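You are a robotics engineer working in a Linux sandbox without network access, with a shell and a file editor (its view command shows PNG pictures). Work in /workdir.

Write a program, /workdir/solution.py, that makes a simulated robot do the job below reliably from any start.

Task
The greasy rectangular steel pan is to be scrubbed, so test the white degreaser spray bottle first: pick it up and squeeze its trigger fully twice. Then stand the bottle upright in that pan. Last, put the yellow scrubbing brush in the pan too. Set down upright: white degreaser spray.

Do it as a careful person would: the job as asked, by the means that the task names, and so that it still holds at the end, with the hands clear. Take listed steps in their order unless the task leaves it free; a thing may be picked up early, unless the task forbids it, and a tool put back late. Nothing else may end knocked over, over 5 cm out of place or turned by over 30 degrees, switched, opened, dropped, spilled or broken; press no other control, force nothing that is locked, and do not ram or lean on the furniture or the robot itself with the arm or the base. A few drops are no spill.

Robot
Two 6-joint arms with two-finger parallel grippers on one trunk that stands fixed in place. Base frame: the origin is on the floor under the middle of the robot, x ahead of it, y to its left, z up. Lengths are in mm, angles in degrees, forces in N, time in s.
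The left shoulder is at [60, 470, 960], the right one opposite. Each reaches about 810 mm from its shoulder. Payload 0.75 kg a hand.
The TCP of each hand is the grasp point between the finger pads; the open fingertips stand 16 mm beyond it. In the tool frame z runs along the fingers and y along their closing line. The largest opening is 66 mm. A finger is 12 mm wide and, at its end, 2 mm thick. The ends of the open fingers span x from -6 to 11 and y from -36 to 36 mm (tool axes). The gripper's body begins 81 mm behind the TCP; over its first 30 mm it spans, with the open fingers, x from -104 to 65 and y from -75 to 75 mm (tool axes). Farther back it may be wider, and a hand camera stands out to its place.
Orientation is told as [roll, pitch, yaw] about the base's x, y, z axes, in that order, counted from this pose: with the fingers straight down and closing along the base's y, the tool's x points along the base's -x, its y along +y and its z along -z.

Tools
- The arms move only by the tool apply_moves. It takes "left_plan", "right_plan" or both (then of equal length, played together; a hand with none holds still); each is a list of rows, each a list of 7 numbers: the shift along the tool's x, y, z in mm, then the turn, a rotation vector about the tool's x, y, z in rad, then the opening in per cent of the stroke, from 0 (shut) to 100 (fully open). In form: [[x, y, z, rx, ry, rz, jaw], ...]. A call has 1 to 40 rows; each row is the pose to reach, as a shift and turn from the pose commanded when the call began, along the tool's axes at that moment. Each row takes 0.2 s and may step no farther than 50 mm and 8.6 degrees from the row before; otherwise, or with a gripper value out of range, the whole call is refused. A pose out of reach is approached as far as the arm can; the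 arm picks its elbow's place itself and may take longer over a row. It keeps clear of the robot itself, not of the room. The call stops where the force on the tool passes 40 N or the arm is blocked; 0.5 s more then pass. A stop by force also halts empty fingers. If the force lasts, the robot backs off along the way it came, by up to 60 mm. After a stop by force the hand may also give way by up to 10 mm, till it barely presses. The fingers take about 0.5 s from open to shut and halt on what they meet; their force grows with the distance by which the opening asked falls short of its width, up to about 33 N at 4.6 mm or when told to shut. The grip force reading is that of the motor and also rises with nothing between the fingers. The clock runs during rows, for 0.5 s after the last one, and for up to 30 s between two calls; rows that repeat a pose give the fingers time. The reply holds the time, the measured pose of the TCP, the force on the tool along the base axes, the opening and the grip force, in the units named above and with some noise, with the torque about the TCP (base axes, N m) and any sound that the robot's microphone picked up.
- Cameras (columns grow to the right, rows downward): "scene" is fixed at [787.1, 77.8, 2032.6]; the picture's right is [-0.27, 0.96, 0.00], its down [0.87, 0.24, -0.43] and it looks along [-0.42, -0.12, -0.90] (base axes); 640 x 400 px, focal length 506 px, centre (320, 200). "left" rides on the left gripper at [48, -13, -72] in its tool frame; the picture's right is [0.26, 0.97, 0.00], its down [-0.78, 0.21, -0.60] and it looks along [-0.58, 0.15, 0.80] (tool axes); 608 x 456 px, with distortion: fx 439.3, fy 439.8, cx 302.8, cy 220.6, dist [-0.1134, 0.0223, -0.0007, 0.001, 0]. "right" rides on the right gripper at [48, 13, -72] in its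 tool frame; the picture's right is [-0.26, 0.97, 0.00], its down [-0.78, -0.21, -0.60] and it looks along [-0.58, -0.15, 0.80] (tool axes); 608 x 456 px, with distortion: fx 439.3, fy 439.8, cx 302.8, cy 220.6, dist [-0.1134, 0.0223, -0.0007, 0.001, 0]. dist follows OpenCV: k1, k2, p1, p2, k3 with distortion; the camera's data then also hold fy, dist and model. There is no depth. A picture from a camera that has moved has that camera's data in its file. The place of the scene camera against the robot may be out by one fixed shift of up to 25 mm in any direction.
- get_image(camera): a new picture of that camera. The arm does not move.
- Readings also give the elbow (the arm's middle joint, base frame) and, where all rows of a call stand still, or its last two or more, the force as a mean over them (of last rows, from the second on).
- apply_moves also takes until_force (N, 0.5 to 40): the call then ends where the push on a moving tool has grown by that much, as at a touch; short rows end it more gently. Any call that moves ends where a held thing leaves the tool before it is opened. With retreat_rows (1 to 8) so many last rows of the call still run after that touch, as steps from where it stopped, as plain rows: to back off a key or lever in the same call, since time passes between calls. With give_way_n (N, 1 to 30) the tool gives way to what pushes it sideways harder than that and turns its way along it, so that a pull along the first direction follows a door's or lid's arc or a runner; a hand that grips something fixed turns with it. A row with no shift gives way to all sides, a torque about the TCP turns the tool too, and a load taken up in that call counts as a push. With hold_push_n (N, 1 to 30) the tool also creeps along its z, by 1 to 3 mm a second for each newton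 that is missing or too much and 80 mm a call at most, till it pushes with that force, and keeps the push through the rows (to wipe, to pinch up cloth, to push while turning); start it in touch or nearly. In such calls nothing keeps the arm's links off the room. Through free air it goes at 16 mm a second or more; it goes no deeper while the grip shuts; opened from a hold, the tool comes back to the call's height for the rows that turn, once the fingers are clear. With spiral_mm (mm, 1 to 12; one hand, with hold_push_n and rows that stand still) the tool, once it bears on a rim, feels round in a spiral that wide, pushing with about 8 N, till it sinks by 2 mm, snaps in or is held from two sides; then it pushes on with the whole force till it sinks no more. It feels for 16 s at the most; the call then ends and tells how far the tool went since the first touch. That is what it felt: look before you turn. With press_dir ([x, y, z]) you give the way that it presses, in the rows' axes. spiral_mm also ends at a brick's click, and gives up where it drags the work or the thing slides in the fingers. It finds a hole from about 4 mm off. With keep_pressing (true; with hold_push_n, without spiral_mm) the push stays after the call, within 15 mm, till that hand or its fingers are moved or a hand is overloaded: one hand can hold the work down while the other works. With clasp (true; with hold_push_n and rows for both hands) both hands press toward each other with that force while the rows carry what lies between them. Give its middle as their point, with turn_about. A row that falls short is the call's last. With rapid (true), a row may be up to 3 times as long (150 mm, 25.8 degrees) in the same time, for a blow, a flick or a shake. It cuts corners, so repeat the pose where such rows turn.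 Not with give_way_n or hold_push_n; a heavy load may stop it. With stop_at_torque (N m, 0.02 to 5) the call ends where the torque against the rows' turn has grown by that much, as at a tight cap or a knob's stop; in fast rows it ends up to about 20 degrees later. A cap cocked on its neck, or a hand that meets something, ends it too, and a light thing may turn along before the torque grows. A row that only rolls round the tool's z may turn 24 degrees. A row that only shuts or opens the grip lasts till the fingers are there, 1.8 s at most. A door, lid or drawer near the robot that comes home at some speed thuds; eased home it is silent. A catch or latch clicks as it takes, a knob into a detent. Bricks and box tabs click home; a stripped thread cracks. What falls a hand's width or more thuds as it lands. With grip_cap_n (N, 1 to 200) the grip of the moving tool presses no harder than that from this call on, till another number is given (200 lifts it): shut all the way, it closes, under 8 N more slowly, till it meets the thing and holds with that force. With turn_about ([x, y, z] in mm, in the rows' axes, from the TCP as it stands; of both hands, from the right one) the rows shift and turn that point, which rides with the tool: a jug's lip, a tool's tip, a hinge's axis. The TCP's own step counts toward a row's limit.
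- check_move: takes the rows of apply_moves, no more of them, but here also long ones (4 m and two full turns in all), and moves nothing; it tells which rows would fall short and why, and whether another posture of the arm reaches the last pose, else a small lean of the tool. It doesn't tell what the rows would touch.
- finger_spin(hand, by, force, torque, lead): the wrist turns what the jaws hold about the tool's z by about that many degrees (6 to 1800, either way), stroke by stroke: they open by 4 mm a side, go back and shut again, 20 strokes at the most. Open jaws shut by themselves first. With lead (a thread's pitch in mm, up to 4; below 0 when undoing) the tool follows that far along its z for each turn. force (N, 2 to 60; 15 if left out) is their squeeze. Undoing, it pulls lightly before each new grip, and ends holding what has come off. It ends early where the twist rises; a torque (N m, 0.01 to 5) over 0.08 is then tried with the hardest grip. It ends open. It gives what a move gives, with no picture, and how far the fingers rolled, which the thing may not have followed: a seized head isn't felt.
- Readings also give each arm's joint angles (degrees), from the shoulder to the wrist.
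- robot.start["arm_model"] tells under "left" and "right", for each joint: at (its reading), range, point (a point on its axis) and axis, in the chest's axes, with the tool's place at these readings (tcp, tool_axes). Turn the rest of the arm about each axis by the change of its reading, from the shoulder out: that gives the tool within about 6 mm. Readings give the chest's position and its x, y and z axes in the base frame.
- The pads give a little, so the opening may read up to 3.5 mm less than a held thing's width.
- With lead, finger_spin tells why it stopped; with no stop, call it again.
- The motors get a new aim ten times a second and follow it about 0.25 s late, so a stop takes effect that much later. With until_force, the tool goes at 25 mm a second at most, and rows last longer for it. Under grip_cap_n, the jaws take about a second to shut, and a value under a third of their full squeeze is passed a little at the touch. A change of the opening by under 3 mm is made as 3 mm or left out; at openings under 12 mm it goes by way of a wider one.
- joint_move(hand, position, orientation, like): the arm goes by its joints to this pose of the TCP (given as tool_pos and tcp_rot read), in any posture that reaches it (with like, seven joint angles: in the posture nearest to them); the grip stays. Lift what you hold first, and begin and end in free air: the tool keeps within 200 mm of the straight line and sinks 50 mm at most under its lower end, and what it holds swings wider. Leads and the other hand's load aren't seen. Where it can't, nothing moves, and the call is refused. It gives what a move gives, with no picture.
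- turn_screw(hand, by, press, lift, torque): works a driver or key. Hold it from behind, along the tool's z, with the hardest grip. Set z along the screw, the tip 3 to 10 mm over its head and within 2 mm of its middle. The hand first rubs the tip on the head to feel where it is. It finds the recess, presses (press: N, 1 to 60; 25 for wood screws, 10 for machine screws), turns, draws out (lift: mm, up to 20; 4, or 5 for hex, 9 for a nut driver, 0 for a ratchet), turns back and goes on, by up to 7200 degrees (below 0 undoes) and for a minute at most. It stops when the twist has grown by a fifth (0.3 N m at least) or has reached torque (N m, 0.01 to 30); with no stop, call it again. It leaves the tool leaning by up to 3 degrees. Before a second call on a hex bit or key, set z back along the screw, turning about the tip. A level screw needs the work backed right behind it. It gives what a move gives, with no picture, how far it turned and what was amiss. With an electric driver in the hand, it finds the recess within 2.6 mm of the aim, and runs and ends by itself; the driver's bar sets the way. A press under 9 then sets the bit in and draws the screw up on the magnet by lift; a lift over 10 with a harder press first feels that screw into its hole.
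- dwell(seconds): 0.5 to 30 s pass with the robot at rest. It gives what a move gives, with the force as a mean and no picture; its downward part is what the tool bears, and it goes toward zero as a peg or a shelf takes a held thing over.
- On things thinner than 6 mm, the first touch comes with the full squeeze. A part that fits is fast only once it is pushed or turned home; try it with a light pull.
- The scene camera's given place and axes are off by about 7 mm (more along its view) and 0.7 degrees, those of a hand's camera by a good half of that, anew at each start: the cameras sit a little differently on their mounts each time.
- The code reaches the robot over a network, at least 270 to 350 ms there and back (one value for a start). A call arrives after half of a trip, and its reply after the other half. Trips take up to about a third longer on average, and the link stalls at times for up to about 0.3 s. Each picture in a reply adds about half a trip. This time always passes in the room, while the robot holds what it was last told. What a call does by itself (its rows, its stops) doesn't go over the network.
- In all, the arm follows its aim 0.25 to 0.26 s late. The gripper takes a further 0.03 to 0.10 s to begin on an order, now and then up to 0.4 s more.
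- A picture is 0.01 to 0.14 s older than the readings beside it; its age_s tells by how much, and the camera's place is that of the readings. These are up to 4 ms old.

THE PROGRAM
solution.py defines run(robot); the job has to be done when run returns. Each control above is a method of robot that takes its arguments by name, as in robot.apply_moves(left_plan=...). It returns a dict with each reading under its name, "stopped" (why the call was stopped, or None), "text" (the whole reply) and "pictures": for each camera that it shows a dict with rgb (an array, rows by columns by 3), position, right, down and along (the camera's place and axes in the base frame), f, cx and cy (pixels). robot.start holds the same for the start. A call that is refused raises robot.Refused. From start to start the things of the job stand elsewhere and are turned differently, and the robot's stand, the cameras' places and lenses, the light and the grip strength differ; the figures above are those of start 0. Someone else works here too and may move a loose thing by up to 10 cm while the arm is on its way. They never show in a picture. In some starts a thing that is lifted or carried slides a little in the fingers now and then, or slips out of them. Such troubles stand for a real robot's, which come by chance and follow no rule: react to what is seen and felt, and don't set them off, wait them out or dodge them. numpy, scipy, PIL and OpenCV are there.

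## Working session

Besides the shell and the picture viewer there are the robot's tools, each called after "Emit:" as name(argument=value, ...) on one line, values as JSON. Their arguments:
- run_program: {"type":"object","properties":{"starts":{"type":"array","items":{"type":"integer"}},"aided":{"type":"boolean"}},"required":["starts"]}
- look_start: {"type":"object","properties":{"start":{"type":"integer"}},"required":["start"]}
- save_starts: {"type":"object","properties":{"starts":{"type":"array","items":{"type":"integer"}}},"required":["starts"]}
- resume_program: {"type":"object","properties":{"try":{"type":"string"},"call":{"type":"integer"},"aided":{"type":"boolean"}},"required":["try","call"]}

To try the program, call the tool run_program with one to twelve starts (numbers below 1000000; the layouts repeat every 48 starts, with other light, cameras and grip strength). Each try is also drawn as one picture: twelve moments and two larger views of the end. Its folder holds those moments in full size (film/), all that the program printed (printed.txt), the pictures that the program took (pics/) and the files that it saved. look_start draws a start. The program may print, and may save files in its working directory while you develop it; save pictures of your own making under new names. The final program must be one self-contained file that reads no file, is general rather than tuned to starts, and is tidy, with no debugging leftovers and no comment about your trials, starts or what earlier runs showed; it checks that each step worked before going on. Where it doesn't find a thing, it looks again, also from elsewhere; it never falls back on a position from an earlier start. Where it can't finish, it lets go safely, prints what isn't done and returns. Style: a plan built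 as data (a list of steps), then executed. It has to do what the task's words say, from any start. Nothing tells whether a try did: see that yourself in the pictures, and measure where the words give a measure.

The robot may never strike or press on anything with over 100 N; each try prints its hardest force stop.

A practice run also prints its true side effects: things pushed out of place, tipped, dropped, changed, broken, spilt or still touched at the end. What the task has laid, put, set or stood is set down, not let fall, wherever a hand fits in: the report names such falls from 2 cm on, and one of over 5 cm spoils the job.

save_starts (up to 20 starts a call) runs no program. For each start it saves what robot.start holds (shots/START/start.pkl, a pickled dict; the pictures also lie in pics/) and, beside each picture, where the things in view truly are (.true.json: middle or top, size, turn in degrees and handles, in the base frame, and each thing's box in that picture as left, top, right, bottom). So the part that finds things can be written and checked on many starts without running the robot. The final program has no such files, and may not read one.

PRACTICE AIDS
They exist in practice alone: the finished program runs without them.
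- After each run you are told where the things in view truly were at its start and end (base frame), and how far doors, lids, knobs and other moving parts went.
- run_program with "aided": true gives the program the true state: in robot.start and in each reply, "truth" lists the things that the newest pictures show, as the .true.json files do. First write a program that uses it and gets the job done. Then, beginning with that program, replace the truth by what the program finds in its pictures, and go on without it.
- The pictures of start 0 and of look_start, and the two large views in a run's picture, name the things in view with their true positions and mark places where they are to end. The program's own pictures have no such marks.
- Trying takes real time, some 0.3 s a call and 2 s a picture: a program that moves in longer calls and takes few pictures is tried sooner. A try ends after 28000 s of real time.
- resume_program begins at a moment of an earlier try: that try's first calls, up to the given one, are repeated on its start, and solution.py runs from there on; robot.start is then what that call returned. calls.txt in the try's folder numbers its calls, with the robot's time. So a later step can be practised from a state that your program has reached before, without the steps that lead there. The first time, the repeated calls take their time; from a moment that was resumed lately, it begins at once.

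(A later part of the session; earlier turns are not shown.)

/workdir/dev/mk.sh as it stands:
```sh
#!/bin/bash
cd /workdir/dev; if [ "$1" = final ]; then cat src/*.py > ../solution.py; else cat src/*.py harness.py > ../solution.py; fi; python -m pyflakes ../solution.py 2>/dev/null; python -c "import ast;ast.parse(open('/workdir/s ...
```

```bash
cd /workdir/dev && cat src/h_plans.py
```

```text
# ---------------------------------------------------------------- choosing grips and places
# Every choice is the cheapest of a set of candidates; the cost grows as an arm nears its limits
# or a gap gets narrow, and is infinite where it can't be done.

WAIST, HOLD_DIP = 209.0, -8.0
BRUSH_DIPS = (88, 74, 60, 48)
LIFT, OVER_RIM = 60.0, PAN_HEIGHT + 36
BOTTLE_GIRTH = ((150, 195, 215, 235, 320, 350), (42, 22, 22, 55, 55, 0))     # heights, and its reach there
SECOND_PICK = 3.0       # the cost of setting a thing down on the way to take it anew


def over(value, limit, scale):
    return (max(0.0, value - limit) / scale) ** 2


def tightness(gap, roomy, least):
    return np.inf if gap < least else over(-gap, -roomy, 0.4 * (roomy - least))


def easiest_posture(hand, pose):
    """The posture with the least roll; fingers that point upward never have the wrist rolled over."""
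    usable = [p for p in postures(hand, pose, 8) if pose[2, 2] < 0 or p[4] < 0 or abs(p[3]) < 45]
    return min(usable, key=lambda p: abs(p[3]) + 0.3 * abs(p[5]), default=None)


def strain(hand, pose):
    span = stretch(hand, pose)
    posture = easiest_posture(hand, pose) if span < 600 else None
    if posture is None:
        return np.inf
    roll, bend, hand_roll = np.abs(posture[3:])
    return (over(span, 530, 45) + over(span, 565, 12) + over(-span, -300, 50) + over(posture[0], 75, 12)
            + over(roll, 45, 60) + over(hand_roll, 100, 50)
            + over(bend, 85 if posture[4] > 0 else 55, 35) + over(-bend, -18, 7.5))


def waist_grip(bearing):
    """The tool's pose in the bottle's frame when it holds the waist of the neck."""
    return tool_pose((0, 0, WAIST), bearing, HOLD_DIP) @ pose_of((0, 0, 4))


def grip_bearing(grip):
    return int(wrap(10 * round(heading(grip[:3, 2]) / 10)))


def waist_approach(grip):
    ahead = unit(grip[:3, 2] * (1, 1, 0))
    return [shifted(grip, -gap * ahead) for gap in (135, 80, 45, 0)]


def handle_grip(end, dip):
    """The tool's pose in the brush's frame when it holds the middle of the handle."""
    return tool_pose((-5, 0, 70), end, dip)


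def handle_approach(grip):
    return [grip @ pose_of((35, 0, -105)), grip @ pose_of((8, 0, -55)), grip]


def trigger_pose(side, yaw, across, depth, lower=0.0):
    """The tool's pose in the bottle's frame with one finger before the trigger and one behind the collar.

    `yaw` turns the fingers from square toward the bottle's back, `across` is the offset of their middle
    toward the trigger, and `depth` is how far their tips are past the bottle's axis."""
    return tool_pose((0, 0, 247), -side * (90 + yaw), 18) @ pose_of((lower - 2.7, side * across, depth - 16.6))


def trigger_approach(side):
    """Trigger and collar together fill the open fingers, so the fingers go in aslant."""
    return [trigger_pose(side, 42, 11.5, depth, lower) for depth, lower in ((-125, 22), (-80, 6), (-48, 0), (-20, 0), (7, 0))]


def trigger_seat(side):
    return trigger_pose(side, 10, 14, 11)


APPROACH = {"bottle": waist_approach, "brush": handle_approach}


def over_rim(hand, name, goal):
    """The tool's pose above a goal with the thing over the pan's rim; a brush may lean for more reach."""
    tool = shifted(goal, OVER_RIM * UP)
    outward = unit((goal[:3, 3] - shoulder(hand)) * (1, 1, 0))
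    for lean in (0, 8, 16, 24) if name == "brush" else (0,):
        above = turned(tool, turn_matrix(np.radians(lean) * np.cross(outward, UP)), tool[:3, 3])
        above = shifted(above, 1.3 * lean * UP)
        if stretch(hand, above) < 578:
            break
    return above


def short_of(hand, tool):
    """A pose a little nearer the shoulder, from which all corrections lead outward."""
    return shifted(tool, -12 * unit((tool[:3, 3] - shoulder(hand)) * (1, 1, 0)))


def anywhere(pose):
    return True


class Planner:
    """Choices for one hand, given where things stand now."""

    def __init__(self, room, hand):
        self.room, self.hand = room, hand
        self.floor = COUNTER + room.bias(hand)[2]
        self.unseen = Obstacles(room.unseen(hand))

    @cached_property
    def pan(self):
        return self.room.pose("pan", self.hand)

    @cache
    def around(self, name, *without):
        """What is in the way of handling a thing; by the brush's turn the bottle has left the counter."""
        gone = () if self.room.in_pan("bottle") else ("bottle",)
        return Obstacles(self.room.solids(self.hand, ("arm", name, *gone, *without)))

    def bearings(self, place, widest):
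        radial = 10 * round(heading(place - shoulder(self.hand)) / 10)
        return range(radial - widest, radial + widest + 1, 10)

    def effort(self, tool):
        """The cost of a pose of the tool, raised for each time that it has ended badly."""
        shunned = self.room.rig.arms[self.hand].shunned
        return strain(self.hand, tool) + 3 * sum(distance(tool, s) < 40 and angle_between(tool, s) < 15 for s in shunned)

    def handling(self, tools, least, name, *without):
        """The cost of taking the hand through some poses at a thing, no nearer than `least` to anything else."""
        cost = max(self.effort(tool) for tool in tools)
        if cost == np.inf:
            return cost
        around, cloud = self.around(name, *without), NARROW_CLOUD if name == "brush" else HAND_CLOUD
        gap = min(around.arm_gap(self.hand, easiest_posture(self.hand, tool), cloud) for tool in tools)
        doubt = min(self.unseen.gap(cloud, tool) for tool in tools)
        return cost + over(-gap, -28, 9) + min(over(-doubt, -15, 15), 8) if gap > least else np.inf

    def taking(self, name, pose, grip):
        stages = APPROACH[name](grip)
        cost = self.handling([pose @ stages[0], pose @ stages[-1]], -4 if name == "brush" else 6, name)
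        return max(cost, strain(self.hand, over_rim(self.hand, name, pose @ grip)))

    def putting(self, name, pose, grip, *without):
        cost = self.handling([pose @ grip, over_rim(self.hand, name, pose @ grip)], 6, name, *without)
        if cost == np.inf or name == "bottle" and easiest_posture(self.hand, pose @ waist_approach(grip)[1]) is None:
            return np.inf
        return cost + min(over(-self.unseen.gap(CLOUD[name], shifted(pose, LIFT * UP)), -10, 15), 8)

    # -- where to hold the bottle for the other hand

    @cached_property
    def stations(self):
        """(cost, place) of the places for the bottle's foot, low over the counter or else over the rim."""
        found = []
        for x, y in itertools.product((330, 380, 430), range(-200, 251, 50)):
            below = self.around("bottle", "counter").gap(CLOUD["bottle"][:56], standing(x, y, self.floor, 0))
            outside = (np.abs(apply(inverse(self.pan), (x, y, 0))[:2]) > PAN_MOUTH).any()
            if below > 25 and outside:
                found.append((0.0, (x, y, self.floor + LIFT)))
            found.append((1.0 if below > 10 else 2.0, (x, y, self.floor + OVER_RIM)))
        return found

    @cache
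    def holding_at(self, place, bearing):
        """(cost, the shoulder's angle, the largest one to come from) for holding the bottle at a station."""
        tool = standing(*place, 0) @ waist_grip(bearing)
        cost = self.effort(tool)
        if cost == np.inf:
            return cost, 0, 0
        posture = easiest_posture(self.hand, tool)
        return cost, int(np.ceil(posture[1])), farthest_lean(self.hand, posture)

    @cache
    def squeezing_at(self, place, yaw):
        """(cost, side) for the other hand to work the trigger of a bottle that is held like this."""
        bottle, hand = standing(*place, yaw), OTHER[self.hand]
        side = 1 if apply(inverse(bottle), shoulder(hand))[1] > 0 else -1
        stages = trigger_approach(side)
        return max(strain(hand, bottle @ tool) for tool in (stages[0], stages[-1], trigger_seat(side))), side

    @staticmethod
    @cache
    def crowding(held_at, side):
        """The cost of the two hands' nearness to each other, and of a holding finger under the trigger's tip."""
        holder = Obstacles([(GRIPPER_SOLID + finger_solid(32), waist_grip(held_at))])
        gap = min(holder.gap(HAND_CLOUD, tool) for tool in (trigger_approach(side)[-1], trigger_seat(side)))
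        return np.inf if gap < 2.5 else over(-gap, -9, 4) + 2 * (95 < abs(held_at) < 165)

    # -- where to put things

    def counter_places(self, depths=(320, 350, 390, 440, 490)):
        places = [np.array([x, y, self.floor]) for x in depths for y in range(-310, 121, 30)]
        return [place for place in places if not self.room.over_pan(place - self.room.bias(self.hand), PAN_OUTSIDE)]

    def spot_below(self, load):
        """The pose of a held thing if it were set straight down, on the counter or in the pan."""
        inside = self.room.over_pan(load[:3, 3] - self.room.bias(self.hand), PAN_BOTTOM)
        return standing(*load[:2, 3], self.floor + PAN_FLOOR * inside, yaw_of(load))

    def within_swing(self, arm):
        """The spots that a held thing gets over if only the waist and the wrist turn, which they always can."""
        load, wrist = arm.load_pose, forward(self.hand, arm.posture)[2]
        return [self.spot_below(turned(turned(load, spin("z", turn), wrist), spin("z", swing), shoulder(self.hand)))
                for swing in range(-45, 46, 3) for turn in range(-90, 91, 18)]

    def counter_options(self, arm):
        """(cost, pose) for setting a held thing down on the counter, cheapest first; a swing's spots come last."""
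        name, grip = arm.held, arm.grip

        def ranked(poses):
            options = [(cost + self.putting(name, pose, grip), pose) for pose in poses
                       if pose[2, 3] == self.floor and (cost := self.room_for(name, pose)) < np.inf]
            return sorted((option for option in options if option[0] < np.inf), key=lambda option: option[0])

        poses = [standing(*place, bearing - heading(grip[:3, 2]))
                 for place in self.counter_places(range(320, 611, 40))[::2] for bearing in self.bearings(place, 80)[::2]]
        poses = [pose for pose in poses if name != "bottle" or self.comes_from(arm.lean, shifted(pose @ grip, LIFT * UP))]
        yield from ranked(poses + [self.spot_below(arm.load_pose)])
        yield from ranked(self.within_swing(arm))

    def pan_options(self, arm):
        """(cost, pose) for standing the held bottle in the empty pan, cheapest first."""
        held_at = heading(arm.grip[:3, 2])
        options = [(cost, standing(*place, bearing - held_at))
                   for cost, place, bearing, farthest in self.bottle_places if arm.lean <= farthest]
        for pose in self.within_swing(arm):
            margin = (PAN_BOTTOM - BOTTLE_RADIUS - np.abs((inverse(self.pan) @ pose)[:2, 3])).min()
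            if margin > 8:
                options.append((2 + tightness(margin, 24, 0) + self.putting("bottle", pose, arm.grip), pose))
        return sorted((option for option in options if option[0] < np.inf), key=lambda option: option[0])

    def comes_from(self, lean, tool):
        """Whether the arm with the bottle gets to a pose from where its shoulder has this angle."""
        posture = easiest_posture(self.hand, tool)
        return posture is not None and (lean <= posture[1] or lean <= farthest_lean(self.hand, posture))

    @cached_property
    def bottle_places(self):
        """(cost, place, bearing, the largest shoulder angle to come from) in the empty pan, cheapest first."""
        found = []
        for margin, x, y in itertools.product((24, 12), (-1, -0.5, 0, 0.5, 1), (-1, 0, 1)):
            place = apply(self.pan, (*(PAN_BOTTOM - BOTTLE_RADIUS - margin) * (x, y), PAN_FLOOR))
            for bearing in self.bearings(place, 80)[::2] if abs(x) == 1 or y else ():
                pose, grip = standing(*place, 0), waist_grip(bearing)
                cost = self.putting("bottle", pose, grip) + tightness(margin, 24, 0)
                if cost < np.inf:
                    posture = easiest_posture(self.hand, short_of(self.hand, over_rim(self.hand, "bottle", pose @ grip)))
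                    if posture is not None:
                        found.append((cost, tuple(place), bearing, farthest_lean(self.hand, posture)))
        return sorted(found)

    def room_for(self, name, pose):
        """The cost of a place on the counter by its nearness to the other things and to the front edge."""
        foot = CLOUD[name][CLOUD[name][:, 2] <= PAN_HEIGHT]
        gap = min(self.around(name, "counter").gap(foot, shifted(pose, up * UP)) for up in (0, LIFT))
        return tightness(gap, 35, 12) + over(-apply(pose, foot)[:, 0].min(), -280, 20)

    @cache
    def brush_places(self, dip):
        """(cost, the brush's pose, the points swept on the way down) in the empty pan, cheapest first."""
        found, grip = [], handle_grip(0, dip)
        cloud = np.concatenate([apply(inverse(grip), CLOUD["brush"]), NARROW_CLOUD])
        for yaw in range(0, 360, 15):
            spare = PAN_BOTTOM - np.abs(CLOUD["brush"] @ spin("z", yaw).T).max(0)[:2]
            for margin, x, y in itertools.product((22, 10), (-1, 0, 1), (-1, 0, 1)):
                offset = np.maximum(spare - margin, 0) * (x, y)
                pose = self.pan @ standing(*offset, PAN_FLOOR, yaw)
                ahead = abs(wrap(yaw_of(pose) - heading(pose[:3, 3] - shoulder(self.hand))))
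                if (x or y) and ahead < (125 if dip > 80 else 80) and stretch(self.hand, pose @ grip) < 590:
                    cost = self.putting("brush", pose, grip, "bottle") + tightness(min(spare - abs(offset)), 22, 0)
                    if cost < np.inf:
                        way = (blend(pose @ grip, over_rim(self.hand, "brush", pose @ grip), share) for share in (0, 0.5, 1))
                        found.append((cost, pose, np.concatenate([apply(tool, cloud) for tool in way])))
        return sorted(found, key=lambda place: place[0])

    def brush_place(self, foot, dip):
        """(cost, the brush's pose) of the best place beside a bottle with this foot, for a grip at end 0."""
        best = (np.inf, None)
        for cost, pose, swept in self.brush_places(dip):
            if cost >= best[0]:
                break
            gap = (np.hypot(*(swept - foot)[:, :2].T) - np.interp(swept[:, 2] - foot[2], *BOTTLE_GIRTH)).min()
            best = min(best, (cost + tightness(gap, 32, 8), pose), key=lambda b: b[0])
        return best

    @cache
    def brush_grip(self, dip):
        """(cost, grip) for taking the brush from where it lies."""
        return self.brush_grip_at(self.room.pose("brush", self.hand), dip)

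    def brush_grip_at(self, pose, dip):
        return min(((self.taking("brush", pose, handle_grip(end, dip)), handle_grip(end, dip)) for end in (0, 180)),
                   key=lambda option: option[0])


class Choices:
    """Choices that weigh both hands and the steps still to come."""

    def __init__(self, room):
        self.room = room
        self.planners = {hand: Planner(room, hand) for hand in SIDE}

    def for_other(self, hand, pose):
        """A pose by one hand's readings, told by the other's."""
        return shifted(pose, self.room.bias(OTHER[hand]) - self.room.bias(hand))

    @cache
    def brush_stop(self, hand, dip, next_dip):
        """(cost, pose) for laying the brush on the counter, held at end 0, for the other hand to take."""
        giver, taker, best = self.planners[hand], self.planners[OTHER[hand]], (np.inf, None)
        for place in giver.counter_places():
            between = heading(place - shoulder(hand)) + SIDE[hand] * np.array([0, 20, 40, 60, 80, -20])
            for yaw in 15 * np.round(between / 15):
                pose = standing(*place, yaw)
                handed = self.for_other(hand, pose)
                if (stretch(hand, pose @ handle_grip(0, dip)) < 590
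                        and min(stretch(taker.hand, handed @ handle_grip(end, next_dip)) for end in (0, 180)) < 590):
                    cost = giver.room_for("brush", pose)
                    if cost < best[0]:
                        cost += giver.putting("brush", pose, handle_grip(0, dip))
                    if cost < best[0]:
                        best = min(best, (cost + taker.brush_grip_at(handed, next_dip)[0], pose), key=lambda b: b[0])
        return best

    @cache
    def brush_fetch(self, hand, dip):
        """(cost, the hand that takes it first, that grip) for getting the brush into a hand at this dip."""
        if "brush" not in self.room.poses:
            return 0.0, hand, None
        cost, grip = self.planners[hand].brush_grip(dip)
        best = (cost, hand, grip)
        for first_dip in BRUSH_DIPS[:3]:
            cost, grip = self.planners[OTHER[hand]].brush_grip(first_dip)
            if cost + SECOND_PICK < best[0]:
                cost += SECOND_PICK + self.brush_stop(OTHER[hand], first_dip, dip)[0]
                best = min(best, (cost, OTHER[hand], grip), key=lambda b: b[0])
        return best

    def brush_use(self, hand, dip, foot):
        """(cost, pose, whether in the pan) of where to lay a brush that is held at end 0: in the pan, or on the way."""
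        cost, pose = self.planners[hand].brush_place(foot + self.room.bias(hand), dip)
        best = (cost, pose, True)
        for next_dip in BRUSH_DIPS:
            cost = SECOND_PICK + self.planners[OTHER[hand]].brush_place(foot + self.room.bias(OTHER[hand]), next_dip)[0]
            if cost < best[0]:
                stop_cost, pose = self.brush_stop(hand, dip, next_dip)
                best = min(best, (cost + stop_cost, pose, False), key=lambda b: b[0])
        return best

    @cache
    def brush_way(self, x, y):
        """(cost, the hand that puts it, its dip) for getting the brush into the pan beside the bottle's foot."""
        foot = np.array([x, y, COUNTER + PAN_FLOOR])
        options = sorted((planner.brush_place(foot + self.room.bias(hand), dip)[0], hand, dip)
                         for hand, planner in self.planners.items() for dip in BRUSH_DIPS)
        best = (np.inf, None, None)
        for cost, hand, dip in options:
            if cost < best[0]:
                best = min(best, (cost + self.brush_fetch(hand, dip)[0], hand, dip), key=lambda b: b[0])
        return best

    # `lean` is the shoulder's angle of the arm that has the bottle, rounded up, and `passable` tells
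    # whether it finds a way to a pose of the bottle; for later steps that is taken for granted.

    def with_brush_room(self, hand, options, passable=anywhere):
        """The cheapest (cost, pose) of some for the bottle in the pan, with the brush's way in counted too."""
        best = (np.inf, None)
        for cost, pose in options:
            if cost < best[0]:
                cost += min(self.brush_way(*np.round(pose[:3, 3] - self.room.bias(hand))[:2])[0], 30)
                if cost < best[0] and passable(pose):
                    best = (cost, pose)
        return best

    @cache
    def bottle_place(self, hand, lean=-90):
        """The cost of standing the bottle in the pan and laying the brush beside it."""
        places = self.planners[hand].bottle_places
        return self.with_brush_room(hand, [(cost, pose_of(place)) for cost, place, _, most in places if lean <= most])[0]

    @cached_property
    def least_place(self):
        return min(self.bottle_place(hand) for hand in SIDE)

    @cache
    def station(self, hand, lean, held_at, passable=anywhere):
        """(cost with the steps after it, the bottle's pose, the side to come from) for squeezing."""
        planner, best = self.planners[hand], (np.inf, None, None)
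        for least, place in planner.stations:
            for bearing in planner.bearings(place, 80):
                cost, next_lean, farthest = planner.holding_at(place, bearing)
                if least + cost + self.least_place < best[0] and lean <= farthest:
                    yaw = wrap(bearing - held_at)
                    squeezing, side = planner.squeezing_at(place, yaw)
                    cost += least + squeezing + planner.crowding(held_at, side)
                    if cost + self.least_place < best[0]:
                        cost += min(self.bottle_place(hand, next_lean), self.cost_anew(next_lean))
                        if cost < best[0] and passable(pose := standing(*place, yaw)):
                            best = (cost, pose, side)
        return best

    def cost_anew(self, lean):
        """About what is still to be done with the bottle costs if it is first set down and taken anew."""
        return 2.5 * SECOND_PICK + self.least_place + over(lean, 25, 12)

    def bottle_grip(self, poses, squeeze, reluctance=0.0):
        """(cost, hand, grip) for taking the bottle, given its pose by each hand's readings."""
        options = []
        for hand, pose in poses.items():
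            for bearing in self.planners[hand].bearings(pose[:3, 3], 60):
                grip = waist_grip(grip_bearing(waist_grip(bearing - yaw_of(pose))))
                options.append((self.planners[hand].taking("bottle", pose, grip), hand, grip))
        best = (np.inf, None, None)
        for cost, hand, grip in sorted(options, key=lambda option: option[0]):
            if cost + self.least_place < best[0]:
                lean = int(np.ceil(easiest_posture(hand, poses[hand] @ grip)[1] + 2))
                use = self.station(hand, lean, grip_bearing(grip))[0] if squeeze else self.bottle_place(hand, lean)
                cost += min(use, self.cost_anew(lean) + reluctance)
                best = min(best, (cost, hand, grip), key=lambda b: b[0])
        return best

    def bottle_stop(self, arm, squeeze, passable):
        """(cost, pose) for standing the held bottle on the counter so that it is best taken anew."""
        best = (np.inf, None)
        for rank, (cost, pose) in enumerate(self.planners[arm.hand].counter_options(arm)):
            if best[0] < np.inf and (rank > 60 or cost + SECOND_PICK + self.least_place + 1 > best[0]):
                break
            poses = {arm.hand: pose, OTHER[arm.hand]: self.for_other(arm.hand, pose)}
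            cost += SECOND_PICK + self.bottle_grip(poses, squeeze, 10)[0]
            if cost < best[0] and passable(pose):
                best = (cost, pose)
        return best
```

```bash
cd /workdir/dev && cat src/j_job.py; cat harness.py
```

```text
# ---------------------------------------------------------------- the job

class Job:
    """The steps' actions, and what has been achieved so far."""

    def __init__(self, robot):
        self.rig = Rig(robot)
        self.room = Room(self.rig)
        self.skills = Skills(self.rig, self.room)
        self.squeezes = 0
        self.bottle_taken = False
        self.bad_grip = False           # the trigger can't be worked with the bottle held as it is
        self.at_trigger = None          # while the free hand stands ready there: its side, and the pose that it sees
        self.begun = self.looked_over = False

    def holds(self, name):
        return self.rig.holding(name) is not None

    def begin(self):
        if any(arm.mount is None for arm in self.rig.arms.values()):
            pictures = self.rig.robot.start["pictures"]
            for hand, arm in self.rig.arms.items():
                arm.calibrate(pictures[hand])
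            self.room.survey(self.room.overview(pictures["scene"]))
        self.skills.park()
        self.room.poses.clear()
        self.begun = True

    def find_things(self):
        self.skills.park()
        self.room.survey()
        if self.room.missing():
            self.skills.search_about()
            self.room.survey()
        if self.room.missing():
            raise Setback("not seen: " + ", ".join(self.room.missing()))

    def take(self, hand, name, grip):
        if hand is None:
            raise Setback(f"no hand can reach the {name}")
        self.skills.travel(self.rig.arms[OTHER[hand]], PARKED)
        self.skills.pick(self.rig.arms[hand], name, grip)

    def take_bottle(self):
        poses = {hand: self.room.pose("bottle", hand) for hand in SIDE}
        _, hand, grip = Choices(self.room).bottle_grip(poses, self.squeezes < 2, 10 if self.bottle_taken else 0)
        self.take(hand, "bottle", grip)
        self.bottle_taken, self.bad_grip = True, False

    def regrips_bottle(self, choices, arm, cost):
        """Stands the bottle on the counter, to be taken anew, if going on in this grip costs more."""
        if cost < choices.cost_anew(arm.lean):
            return False
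        anew, pose = choices.bottle_stop(arm, self.squeezes < 2, partial(self.skills.can_put, arm))
        if cost < anew:
            return False
        self.skills.put_on_counter(arm, pose)
        return True

    def check_grip(self, holder):
        self.skills.measure_slide(holder)
        if holder.grip[2, 3] > WAIST + MOST_SLIDE:
            raise Setback("the bottle has slid in the fingers")

    def present_trigger(self):
        holder, choices = self.rig.holding("bottle"), Choices(self.room)
        cost, station, side = np.inf, None, None
        if not self.bad_grip and holder.grip[2, 3] <= WAIST + MOST_SLIDE:
            cost, station, side = choices.station(holder.hand, holder.lean, grip_bearing(holder.grip),
                                                  partial(self.skills.can_carry, holder))
        if not self.regrips_bottle(choices, holder, cost):
            self.skills.carry(holder, station @ holder.grip)
            self.check_grip(holder)
            self.at_trigger = side, self.skills.reach_for_trigger(self.rig.other(holder), side)

    def squeeze(self):
        holder = self.rig.holding("bottle")
        arm = self.rig.other(holder)
        for lower in (0, 4):
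            self.check_grip(holder)
            side, pose = self.at_trigger
            self.at_trigger = side, self.skills.sight_again(arm, "bottle", pose, 10)
            if self.skills.pull_trigger(arm, *self.at_trigger, lower):
                self.squeezes += 1
                return
        self.bad_grip = True
        raise Setback("the trigger does not go all the way")

    def stand_bottle(self):
        self.stand_back()
        if self.room.missing():
            return
        arm, choices = self.rig.holding("bottle"), Choices(self.room)
        self.skills.keep_height(arm)
        cost, pose = choices.with_brush_room(arm.hand, choices.planners[arm.hand].pan_options(arm),
                                             partial(self.skills.can_put, arm))
        if not self.regrips_bottle(choices, arm, cost):
            self.skills.put_in_pan(arm, pose)
            self.stand_back()

    def take_brush(self):
        choices = Choices(self.room)
        _, hand, dip = choices.brush_way(*self.room.poses["bottle"][:2, 3])
        if hand is None:
            raise Setback("no hand can bring the brush into the pan")
        _, first, grip = choices.brush_fetch(hand, dip)
        self.take(first, "brush", grip)

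    def lay_brush(self):
        arm = self.rig.holding("brush")
        end, dip = min(itertools.product((0, 180), BRUSH_DIPS), key=lambda g: angle_between(handle_grip(*g), arm.grip))
        _, pose, in_pan = Choices(self.room).brush_use(arm.hand, dip, self.room.poses["bottle"][:3, 3])
        if pose is None:
            raise Setback("there is no room for the brush in the pan")
        pose = pose @ handle_grip(0, dip) @ inverse(handle_grip(end, dip))
        (self.skills.put_in_pan if in_pan else self.skills.put_on_counter)(arm, pose)

    def stand_back(self):
        """Takes the empty hands out of the way and looks how things stand."""
        self.at_trigger = None
        self.skills.park()
        self.room.survey()

    def look_over(self):
        self.stand_back()
        self.looked_over = bottle_stands(self) and self.room.in_pan("brush")

    def recover(self):
        for arm in self.rig.arms.values():
            if arm.goal is not None:
                arm.shunned, arm.goal = arm.shunned + [arm.goal], None
        self.stand_back()
        for name in self.room.seen_by_hand:
            if name == "pan" or not self.room.in_pan(name):
                self.room.poses.pop(name, None)

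    def give_up(self):
        """Sets down what is held, where there is room or else where it is, and takes the hands clear."""
        for arm in self.rig.arms.values():
            for _ in range(3):
                if arm.held:
                    options = Planner(self.room, arm.hand).counter_options(arm)
                    pose = next((pose for _, pose in options if self.skills.can_put(arm, pose)), None)
                    with reported():
                        self.skills.put_on_counter(arm, pose)
                    arm.shunned += [arm.goal] * (arm.goal is not None)
            if arm.held:
                with reported():
                    self.skills.set_down(arm, Planner(self.room, arm.hand).spot_below(arm.load_pose))
        with reported():
            self.skills.park()


@dataclass(frozen=True)
class Step:
    words: str
    done: object        # tells from the job's state whether the step is behind it
    action: object


def bottle_stands(job):
    return job.squeezes >= 2 and job.room.in_pan("bottle")


PLAN = [
    Step("take the hands out of the view", lambda job: job.begun, Job.begin),
    Step("find the pan, the bottle and the brush", lambda job: not job.room.missing(), Job.find_things),
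    Step("pick up the bottle", lambda job: job.holds("bottle") or bottle_stands(job), Job.take_bottle),
    Step("bring the free hand to the trigger", lambda job: job.at_trigger or job.squeezes >= 2, Job.present_trigger),
    Step("squeeze the trigger fully", lambda job: job.squeezes >= 1, Job.squeeze),
    Step("squeeze the trigger fully again", lambda job: job.squeezes >= 2, Job.squeeze),
    Step("stand the bottle upright in the pan", bottle_stands, Job.stand_bottle),
    Step("pick up the brush", lambda job: job.holds("brush") or job.room.in_pan("brush"), Job.take_brush),
    Step("put the brush in the pan", lambda job: job.room.in_pan("brush"), Job.lay_brush),
    Step("take the hands clear and look the work over", lambda job: job.looked_over, Job.look_over),
]
MOST_ACTIONS, MOST_SETBACKS = 50, 8


@contextmanager
def reported(setbacks=None):
    """Prints a setback, and adds it to a list, instead of passing it on."""
    try:
        yield
    except Setback as setback:
        print(f"  setback: {setback}")
        if setbacks is not None:
            setbacks.append(setback)


def run(robot):
    job, setbacks = Job(robot), []
    for _ in range(MOST_ACTIONS):
        step = next((step for step in PLAN if not step.done(job)), None)
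        if step is None or len(setbacks) > MOST_SETBACKS:
            break
        print(step.words)
        before = len(setbacks)
        with reported(setbacks):
            step.action(job)
        if len(setbacks) > before:
            with reported():
                job.recover()
    undone = [step.words for step in PLAN if not step.done(job)]
    if undone:
        job.give_up()
        print("Not done:", "; ".join(undone))
    else:
        print("The job is done.")

# ======== dev harness ========
import pickle as _pk, time as _time, traceback as _tb, functools as _ft
np.set_printoptions(suppress=True,precision=1,linewidth=220)
_N={'pan':'steam pan','bottle':'white degreaser spray','brush':'scrubbing brush'}
class _D: truth={}; n=0; calls=0; job=None; trig=None; fresh=set()
_print=print
def print(*a):
    with open('log.txt','a') as f: _print(*a,file=f)
    t=' '.join(map(str,a))
    if 'setback' in t or t.startswith(('END','Not done','Traceback')) or 'Error' in t: _print(t[:1500] if 'Error' in t else t[:110])
def _tp(t):
    if 'degreaser' in t['name']:
        return standing(*t['centre'][:2],t['foot_top_z'][0],t['yaw']+180)@pose_of((-6.5,0,0))
    return standing(*t['centre'][:2],t['foot_top_z'][0],t['yaw'])
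def _ts(name):
    t=_D.truth.get(_N[name])
    if not t: return '?'
    P=_tp(t); s=f"true {P[:3,3]} yaw {yaw_of(P):.0f} tilt {t.get('tilt')}"
    if name!='pan' and _N['pan'] in _D.truth:
        L=inverse(_tp(_D.truth[_N['pan']]))@P
        if (abs(L[:2,3])<PAN_OUTSIDE).all(): s+=f" inpan {L[:3,3]}"
    return s
def _take(rep):
    tr=rep.get('truth')
    if tr:
        for t in (tr['things'] if isinstance(tr,dict) else tr): _D.truth[t['name']]=t
def _log(*a): print(f"   [{_D.calls} t{_D.job.rig.readings.get('time_s',0):.0f}]",*a)
_call=Rig.call
def _c(self,name,**k):
    real=self.robot
    class P:
        Refused=real.Refused
        def __getattr__(s,n):
            def f(**kk):
                
                try: rep=getattr(real,n)(**kk)
                except real.Refused as e: _log("REFUSED",n,str(e)[:300],np.round(kk.get('like',0))); raise
                _D.calls+=1; _take(rep)
                with open('calls.pkl','ab') as fh: _pk.dump((_D.calls,n,kk,{a:b for a,b in rep.items() if a not in('pictures','truth','arm_model')},{h:(a.held,a.lead,a.sense) for h,a in self.arms.items()}),fh)
                extra=[l for l in rep["text"].split("\n") if l.strip() and not l.startswith(("left_","right_","chest","time","left joints","right joints","truth","pictures","taken","stops so far"))]
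                if extra: _log("TEXT",n,[e[:160] for e in extra])
                return rep
            return f
    self.robot=P()
    try: return _call(self,name,**k)
    finally: self.robot=real
Rig.call=_c
_pic=Rig.picture
def _p(self,cam):
    p=_pic(self,cam); _D.n+=1; room=_D.job.room
    q=dict(p); q['rgb']=cv2.imencode('.png',np.asarray(p['rgb'],np.uint8))[1]
    _D.rec={"pic":q,"cam":cam,"call":_D.calls,"read":{k:v for k,v in self.readings.items() if k not in("pictures","arm_model")},"truth":dict(_D.truth),
      "mount":{h:a.mount for h,a in self.arms.items()},"held":{h:(a.held,a.grip) for h,a in self.arms.items()},"poses":dict(room.poses),"biases":dict(room.biases),"camera_error":room.camera_error,"fits":[]}
    _D.recname=f"rec{_D.n:02d}_{cam}.pkl"; _save(); return p
def _save(): _pk.dump(_D.rec,open(_D.recname,'wb'))
Rig.picture=_p
_fn=find_near; _D.found=[]
def find_near(view,look,expected,*a,**k):
    s=_fn(view,look,expected,*a,**k); _D.found.append(s); return s
_sg=Room.sight
def _s(room,arm,name,expected,*a):
    _D.found=[]; p=_sg(room,arm,name,expected,*a); look=LOOK[name]
    _D.rec['fits'].append((name,expected,p,a)); _save()
    s=next((s for s in _D.found if s and s.pose is p),surest(_D.found))
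    if s is None: _log(f"#{_D.n} {name} none")
    else:
        L=inverse(s.pose)@arm.pose
        _log(f"#{_D.n} {_D.rec['cam'][0]} {name} sc {s.score:.2f} seen {s.seen:.2f} col {s.colour:.2f} d",apply(s.pose,look.middle)-apply(expected,look.middle),f"dyaw {wrap(yaw_of(s.pose)-yaw_of(expected)):.0f} tilt {tilt_of(s.pose):.1f} tcp",L[:3,3])
    return p
Room.sight=_s
_tpull=trigger_pull
def trigger_pull(view,pose):
    _D.found=[]; a=_tpull(view,pose); _log('PULL',a,max([s.score for s in _D.found if s]+[0])); return a
def _wrap(cls,name,after,before=None):
    f=getattr(cls,name)
    def g(self,*a,**k):
        if before: before(self,*a,**k)
        r=f(self,*a,**k); after(self,r,*a,**k); return r
    setattr(cls,name,g)
def _surv(room,r,*a,**k):
    out=[]
    for n in SOLID:
        t=_D.truth.get(_N[n])
        if n in room.poses: out.append(f"{n} {room.poses[n][:3,3].round()} {yaw_of(room.poses[n]):.0f}"+(f" err {(room.poses[n]-_tp(t))[:2,3]}" if t else ""))
        elif not room.rig.holding(n): out.append(n+" MISSING")
    _log(f"#{_D.n} survey",*out)
_wrap(Room,'survey',_surv)
_wrap(Room,'check_over_pan',lambda room,h,arm:_log("over pan",h and f"sc {h.score:.2f} seen {h.seen:.2f}","bias",room.bias(arm.hand),"believed",(inverse(room.poses['pan'])@room.scene_pose(arm.held))[:3,3],_ts(arm.held)))
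def _peek(name):
    if AIDED_PEEK and _D.truth: _D.job.rig.picture('scene'); return _ts(name)
    return ''
_wrap(Skills,'pick',lambda sk,r,arm,name,grip:_log("picked",arm.hand,name,"open",arm.opening,"grip",arm.grip[:3,3],"bias",sk.room.bias(arm.hand),_peek(name)),lambda sk,arm,name,grip:_log("pick",arm.hand,name,f"bearing {heading(grip[:3,2]):.0f} dip {-np.degrees(np.arcsin(grip[2,2])):.0f}"))
_wrap(Skills,'touch_down',lambda sk,r,arm,goal:_log(f"touch {r:.1f} xy",(arm.pose-goal)[:2,3],"open",arm.opening,_peek(arm.held)))
_wrap(Skills,'carry',lambda sk,r,arm,goal:_log("carried to",arm.load_pose[:3,3],f"yaw {yaw_of(arm.load_pose):.0f} err {distance(arm.pose,goal):.1f} open",arm.opening,"q",arm.posture.round()))
def _jaw(arm,r,opening,rows=2):
    if opening==0 and _D.job.rig.other(arm).held=='bottle':
        _log("SHUT",arm.opening,_peek('bottle'),"trigger",_D.truth.get('degreaser trigger',{}).get('now'))
_wrap(Arm,'set_jaw',_jaw)
_wrap(Skills,'measure_slide',lambda sk,r,arm:r and (_log('SLIDE',r,'grip',arm.grip[:3,3],'open',arm.opening,_peek('bottle')),_print('slide',round(r))))
_wrap(Arm,'calibrate',lambda arm,r,p:r<0.7 and print("   calibrate",arm.hand,round(r,2)))
_wrap(Skills,'legs_to',lambda sk,r,arm,*a:len(r)>1 and _log("route",arm.hand,len(r),"legs"))
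_ji=Job.__init__
def _i(self,robot): _D.job=self; _take(robot.start); _ji(self,robot)
Job.__init__=_i
_run=run
def run(robot):
    try: _run(robot)
    except Exception: print(_tb.format_exc()[-1500:])
    print("END calls",_D.calls,"pics",_D.n,"t",_D.job.rig.readings.get('time_s'),"cpu",round(_time.process_time()))
AIDED_PEEK=True
```

```bash
cd /workdir/dev && ./mk.sh && python -c "import ld" && cat sim.py | head -80; cd /workdir; ls runs | tail -15
```

```text
"""offline logic test: sim.py "range(48)" [jitter]"""
import ld,_all as A,sys,time,io,contextlib,traceback
from ld import *
np.set_printoptions(suppress=True,precision=0,linewidth=200)
A.SAG[:]=0; A.STICK[:]=0; A.STICK_BY_WEIGHT[:]=0
class Fake:
    class Refused(Exception): pass
    def __init__(s,seed,jit):
        s.rng=rng=np.random.default_rng(seed); st=load(seed%48); T=truth(seed%48)
        s.T={n:true_pose(T[k]) for n,k in(('pan','steam pan'),('bottle','white degreaser spray'),('brush','scrubbing brush'))}
        s.err=np.append(rng.normal(0,14,2),0)*(jit>0)
        back=apply(s.T['pan'],rounded_rectangle(PAN_OUTSIDE,30,0))[:,0].max()
        s.pot=([((0,0,0),(0,0,100),122)],pose_of((max(back,540)+180,s.T['pan'][1,3]-70,COUNTER)))
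        s.q={h:np.delete(st[h+'_joint angles'],2).astype(float) for h in SIDE}; s.cmd={h:forward(h,s.q[h])[0] for h in SIDE}
        s.open={h:66. for h in SIDE}; s.held={h:None for h in SIDE}; s.notes=[]; s.far=0; s.sing=0; s.gap=(99,''); s.t=0; s.pulls=0; s.jit=jit
        s.mover=rng.choice(['bottle','brush','pan',None,None,None]) if jit else None; s.slide=jit and rng.random()<0.2
        s.start={**s.read(),'pictures':{'scene':0,'left':0,'right':0}}
    def read(s):
        out={'text':'','stopped':None,'pictures':{'scene':0,'left':0,'right':0}}
        for h in SIDE:
            P=forward(h,s.q[h])[0]
            with warnings.catch_warnings(action='ignore'): out[h+'_tcp_rot']=Rotation.from_matrix(P[:3,:3]@FINGERS_DOWN).as_euler('xyz',degrees=True)
            out[h+'_tool_pos']=P[:3,3]; out[h+'_joint angles']=np.insert(s.q[h],2,0); out[h+'_opening']=s.open[h]
        return out
    def level(s,P): return COUNTER+4*(np.abs(apply(inverse(s.T['pan']),P[:3,3])[:2])<PAN_BOTTOM).all()
    def go(s,h,q):
        s.q[h]=q; P=forward(h,q)[0]; s.far=max(s.far,round(stretch(h,P))); s.sing+=bool(s.held[h] and abs(q[4])<4); cloud=cloud_of(GRIPPER_SOLID+finger_solid(s.open[h])); name=None
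        if s.held[h]:
            name,g=s.held[h]; s.T[name]=P@inverse(g); cloud=np.concatenate([cloud,apply(inverse(g),CLOUD[name])])
        for n in ('pan','bottle','brush','pot','arm'):
            if n==name: continue
            if n in('bottle','brush','arm') and np.linalg.norm(s.T['bottle' if n=='arm' else n][:3,3]+(0,0,50 if n=='brush' else 230)-P[:3,3])<(75 if n=='brush' else 70) and not name: continue
            sol=[s.pot] if n=='pot' else arm_solids(OTHER[h],s.q[OTHER[h]],s.open[OTHER[h]]) if n=='arm' else [(SOLID[n],s.T[n])]
            s.gap=min(s.gap,(round(Obstacles(sol).arm_gap(h,q,cloud)),n+':'+h[0]+':'+str(name)))
    def apply_moves(s,**k):
        (key,rows),=k.items(); h=key[:-5]; base=s.cmd[h]
        for r in rows:
            s.t+=.2; s.cmd[h]=P=base@pose_of(r[:3],turn_matrix(r[3:6]))
            if s.held[h]:
                name,g=s.held[h]; L=P@inverse(g); P=shifted(P,max(0,s.level(L)-L[2,3])*UP)
            q=min(postures(h,P,0),key=lambda p:np.abs(p-s.q[h]).sum(),default=None)
            if q is None: s.notes.append('UNREACH')
            else:
                if np.abs(q-s.q[h]).max()>90: s.notes.append('JUMP')
                s.go(h,q)
            o=r[6]*.66; tcp=forward(h,s.q[h])[0]
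            if o>5:
                if s.held[h]:
                    name=s.held[h][0]; L=s.T[name]
                    if L[2,3]-s.level(L)>3: s.notes.append('DROP')
                    s.T[name]=standing(*L[:2,3],s.level(L),yaw_of(L)); s.held[h]=None
                s.open[h]=o
            elif not s.held[h] and s.open[h]>5 and s.open[h]!=50:
                s.open[h]=0
                if s.held[OTHER[h]]: s.open[h]=50; s.pulls+=1
                else:
                    for n,z,w in(('bottle',WAIST,32),('brush',70,23)):
                        if np.linalg.norm(apply(s.T[n],(0,0,z))-tcp[:3,3])<15: s.held[h]=(n,inverse(s.T[n])@tcp); s.open[h]=w; s.notes.append(h[0]+n[:2])
        return s.read()
    def joint_move(s,hand,position,orientation,like):
        P=pose_of(position,Rotation.from_euler('xyz',orientation,degrees=True).as_matrix()@FINGERS_DOWN); like=np.delete(like,2)
        for q in joint_path(hand,s.q[hand],like)[1:]: s.go(hand,q)
        s.cmd[hand]=P; s.t+=2
        m=s.mover
        if m and s.t>12 and not any(s.held.values()) and s.level(s.T['bottle'])==COUNTER and (m!='brush' or s.rng.random()<.3):
            for _ in range(50):
                a=s.rng.uniform(0,6.3); N=shifted(s.T[m]@standing(0,0,0,s.rng.uniform(-20,20)),s.rng.uniform(40,100)*np.array([np.cos(a),np.sin(a),0]))
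                cl=CLOUD.get(m,cloud_of(PAN_SOLID)); O=Obstacles([(SOLID[n],s.T[n]) for n in SOLID if n!=m]+[s.pot]+[x for h in SIDE for x in arm_solids(h,s.q[h],66)])
                if O.gap(cl,N)>35 and apply(N,cl)[:,0].min()>240 and N[0,3]<700: s.T[m]=N; s.mover=None; s.notes.append('moved '+m); break
        return s.read()
    def get_image(s,camera): return s.read()
def survey(room,view=None):
    f=room.rig.robot
    for n in SOLID:
        if not room.rig.holding(n): room.poses[n]=shifted(f.T[n],f.err)
def over(room,arm):
    survey(room); room.biases[arm.hand]=-room.rig.robot.err
def sight(room,arm,name,expected,slack,all_round):
    f=room.rig.robot; P=f.T[name]
    if distance(P,expected)>slack+25: return None
040_start3058
040_start3059
040_start3065
041_start2028
041_start2052
041_start4048
041_start4052
041_start4054
041_start4057
041_start4058
041_start4059
041_start4061
041_start4063
041_start4065
041_start4069
```

```bash
cd /workdir; grep -v "TEXT\|bottle sc\|survey" runs/041_start4069/log.txt | cut -c1-200 | tail -30; grep -H "PULL\|SHUT" runs/041*/log.txt | cut -c1-200 | sed 's/runs.041_start//; s/.log.txt//'
```

```text
bring the free hand to the trigger
   [72 t144] carried to [ 330.  -100.3  914.2] yaw -150 err 1.4 open 31.8 q [ 67.  21.  93.  14. -32. -11.]
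squeeze the trigger fully
   [91 t175] SHUT 50.7 true [327.5 -99.6 908. ] yaw -148 tilt 2 trigger 22.0
   [94 t186] PULL 22 0.5695080757590986
squeeze the trigger fully again
   [101 t201] SHUT 50.7 true [328.5 -99.6 905. ] yaw -148 tilt 2 trigger 22.0
   [104 t212] PULL 22 0.5881982322124595
stand the bottle upright in the pan
   [109 t221] route left 2 legs
   [113 t238] carried to [442.1 164.2 996.6] yaw -70 err 4.0 open 31.6 q [ 61.  13.  88.  82. -83. -75.]
   [114 t238] over pan sc 0.94 seen 0.57 bias [-21.9  15.9  -2.1] believed [ 49.1   8.  143.6] true [442.5 168.  995. ] yaw -67 tilt 2 inpan [-54.5 -10.5 140. ]
   [116 t241] over pan sc 0.96 seen 0.65 bias [-21.9  15.7  -2.1] believed [ 68.2  -0.8 140.9] true [462.6 160.  992. ] yaw -68 tilt 2 inpan [-73.3   0.2 137. ]
   [129 t264] touch 2.4 xy [-1.2 -0.3] open 31.6 true [461.6 160.  859. ] yaw -68 tilt 1 inpan [-72.3   0.    4. ]
   [133 t273] route left 2 legs
pick up the brush
   [142 t289] pick right brush bearing 0 dip 60
   [146 t294] #48 r brush sc 0.89 seen 0.66 col 1.00 d [ 1.1 -2.3  2.3] dyaw -1 tilt 1.2 tcp [-86.4  -0.4 143.9]
   [148 t297] #49 r brush sc 0.90 seen 0.67 col 1.00 d [ 1.   2.9 -1. ] dyaw -1 tilt 0.8 tcp [-89.3  -1.1 144.2]
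   [150 t302] #50 r brush sc 0.87 seen 0.50 col 1.00 d [-0.7 -0.  -0.4] dyaw -0 tilt 1.1 tcp [-39.3  -1.  115.1]
   [152 t306] #51 r brush sc 0.68 seen 0.48 col 1.00 d [-1.7 -1.3 -0.3] dyaw 0 tilt 1.7 tcp [-2.9  1.1 68.7]
   [156 t314] picked right brush open 23.8 grip [-1.7  1.4 68.6] bias [-31.   16.8  -0.2] true [ 368. -365.  960.] yaw 26 tilt 20
put the brush in the pan
   [156 t314] route right 2 legs
   [159 t329] carried to [ 342.9  163.  1031.8] yaw 69 err 1.2 open 23.8 q [65. 30. 57.  4. 39. -5.]
   [160 t329] over pan sc 0.67 seen 0.41 bias [-31.   16.8  -0.2] believed [-40.4  19.6 177. ] true [341. 158. 981.] yaw 70 tilt 44 inpan [ 47.4 -14.7 126. ]
   [170 t348] touch 30.1 xy [0.7 0.9] open 23.8 true [338. 149. 856.] yaw 68 tilt 23 inpan [51.6 -6.2  1. ]
take the hands clear and look the work over
The job is done.
END calls 180 pics 55 t 367.0 cpu 43
2028:   [54 t102] SHUT 50.0 true [361.  105.6 984. ] yaw 158 tilt 3 inpan [ 66.7 -32.  129. ] trigger 22.0
2028:   [57 t113] PULL 22 0.6617876125461073
2028:   [64 t128] SHUT 50.7 true [362.  105.5 981. ] yaw 157 tilt 3 inpan [ 65.9 -31.5 126. ] trigger 22.0
2028:   [67 t139] PULL 22 0.6728091195561607
2052:   [86 t177] SHUT 50.4 true [423.1 108.7 977. ] yaw 159 tilt 3 inpan [-81.8  32.9 122. ] trigger 22.0
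2052:   [89 t189] PULL 22 0.586151849312004
2052:   [96 t204] SHUT 50.4 true [422.  108.6 974. ] yaw 158 tilt 5 inpan [-82.8  32.9 119. ] trigger 22.0
2052:   [99 t216] PULL 22 0.5920287267358109
4048:   [53 t107] SHUT 50.2 true [373.4 104.  991. ] yaw -171 tilt 2 inpan [-44.1 -56.  136. ] trigger 22.0
4048:   [57 t125] PULL 22 0.6409276865168817
4048:   [65 t147] SHUT 49.1 true [372.4 102.9 989. ] yaw -172 tilt 4 inpan [-43. -57. 134.] trigger 22.0
4048:   [69 t165] PULL 22 0.6101583440301476
4052:   [54 t101] SHUT 50.6 true [383.   62.6 971. ] yaw 158 tilt 3 inpan [-77.4 -31.5 116. ] trigger 22.0
4052:   [57 t112] PULL 22 0.5607285625202572
4052:   [64 t128] SHUT 50.6 true [384.   63.6 967. ] yaw 158 tilt 2 inpan [-76.5 -30.5 112. ] trigger 22.0
4052:   [67 t140] PULL 22 0.5658861136012923
4054:   [57 t112] SHUT 48.5 true [428.7  49.9 989. ] yaw 69 tilt 1 inpan [ 45.6  60.4 134. ] trigger 22.0
4054:   [61 t130] PULL 22 0.5384265143616354
4054:   [69 t152] SHUT 49.2 true [430.7  50.9 985. ] yaw 69 tilt 1 inpan [ 47.5  61.5 130. ] trigger 22.0
4054:   [73 t170] PULL 22 0.6052206633842473
4057:   [58 t122] SHUT 49.6 true [ 330.7 -103.6  915. ] yaw 59 tilt 3 trigger 22.0
4057:   [62 t139] PULL 22 0.6304913629861331
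4057:   [70 t160] SHUT 50.0 true [ 331.7 -103.6  913. ] yaw 59 tilt 3 trigger 22.0
4057:   [74 t178] PULL 22 0.6295240531698455
4058:   [90 t179] SHUT 49.9 true [416.5  54.5 991. ] yaw 176 tilt 3 inpan [  2.2  38.6 136. ] trigger 22.0
4058:   [94 t194] PULL 20 0.5774126700476396
4058:   [102 t212] SHUT 50.2 true [415.5  53.3 991. ] yaw 174 tilt 4 inpan [  0.9  39.6 136. ] trigger 22.0
4058:   [106 t226] PULL 22 0.568500863159359
4058:   [113 t243] SHUT 50.4 true [416.5  52.2 991. ] yaw 173 tilt 5 inpan [ -0.1  38.6 136. ] trigger 22.0
4058:   [117 t256] PULL 22 0.5889668860284333
4059:   [58 t113] SHUT 50.7 true [399.5  96.6 986. ] yaw -175 tilt 3 inpan [-20.    4.5 131. ] trigger 22.0
4059:   [62 t130] PULL 22 0.5616746239104382
4059:   [70 t150] SHUT 49.3 true [397.4  93.9 981. ] yaw 170 tilt 3 inpan [-23.2   3.3 126. ] trigger 22.0
4059:   [74 t167] PULL 22 0.5634870529028609
4061:   [52 t100] SHUT 46.8 true [ 322.6  -53.4 1001. ] yaw 78 tilt 3 trigger 22.0
4061:   [56 t115] PULL 22 0.6255246117109795
4061:   [65 t137] SHUT 49.5 true [ 322.6  -54.4 1000. ] yaw 78 tilt 3 trigger 22.0
4061:   [68 t149] PULL 22 0.6192793902355088
4063:   [53 t105] SHUT 47.0 true [312.2  60.6 972. ] yaw 43 tilt 2 inpan [-94.2 -39.7 117. ] trigger 22.0
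4063:   [57 t121] PULL 22 0.6313868066730104
4063:   [65 t142] SHUT 47.5 true [313.2  61.6 969. ] yaw 43 tilt 1 inpan [-93.1 -38.9 114. ] trigger 22.0
4063:   [69 t159] PULL 22 0.6123742586127767
4065:   [53 t101] SHUT 48.6 true [437.8   2.  924. ] yaw 50 tilt 1 trigger 22.0
4065:   [57 t116] PULL 22 0.6575397483502508
4065:   [65 t134] SHUT 48.9 true [437.8   2.  925. ] yaw 50 tilt 1 trigger 22.0
4065:   [69 t150] PULL 22 0.6909321159635797
4069:   [91 t175] SHUT 50.7 true [327.5 -99.6 908. ] yaw -148 tilt 2 trigger 22.0
4069:   [94 t186] PULL 22 0.5695080757590986
4069:   [101 t201] SHUT 50.7 true [328.5 -99.6 905. ] yaw -148 tilt 2 trigger 22.0
4069:   [104 t212] PULL 22 0.5881982322124595
```

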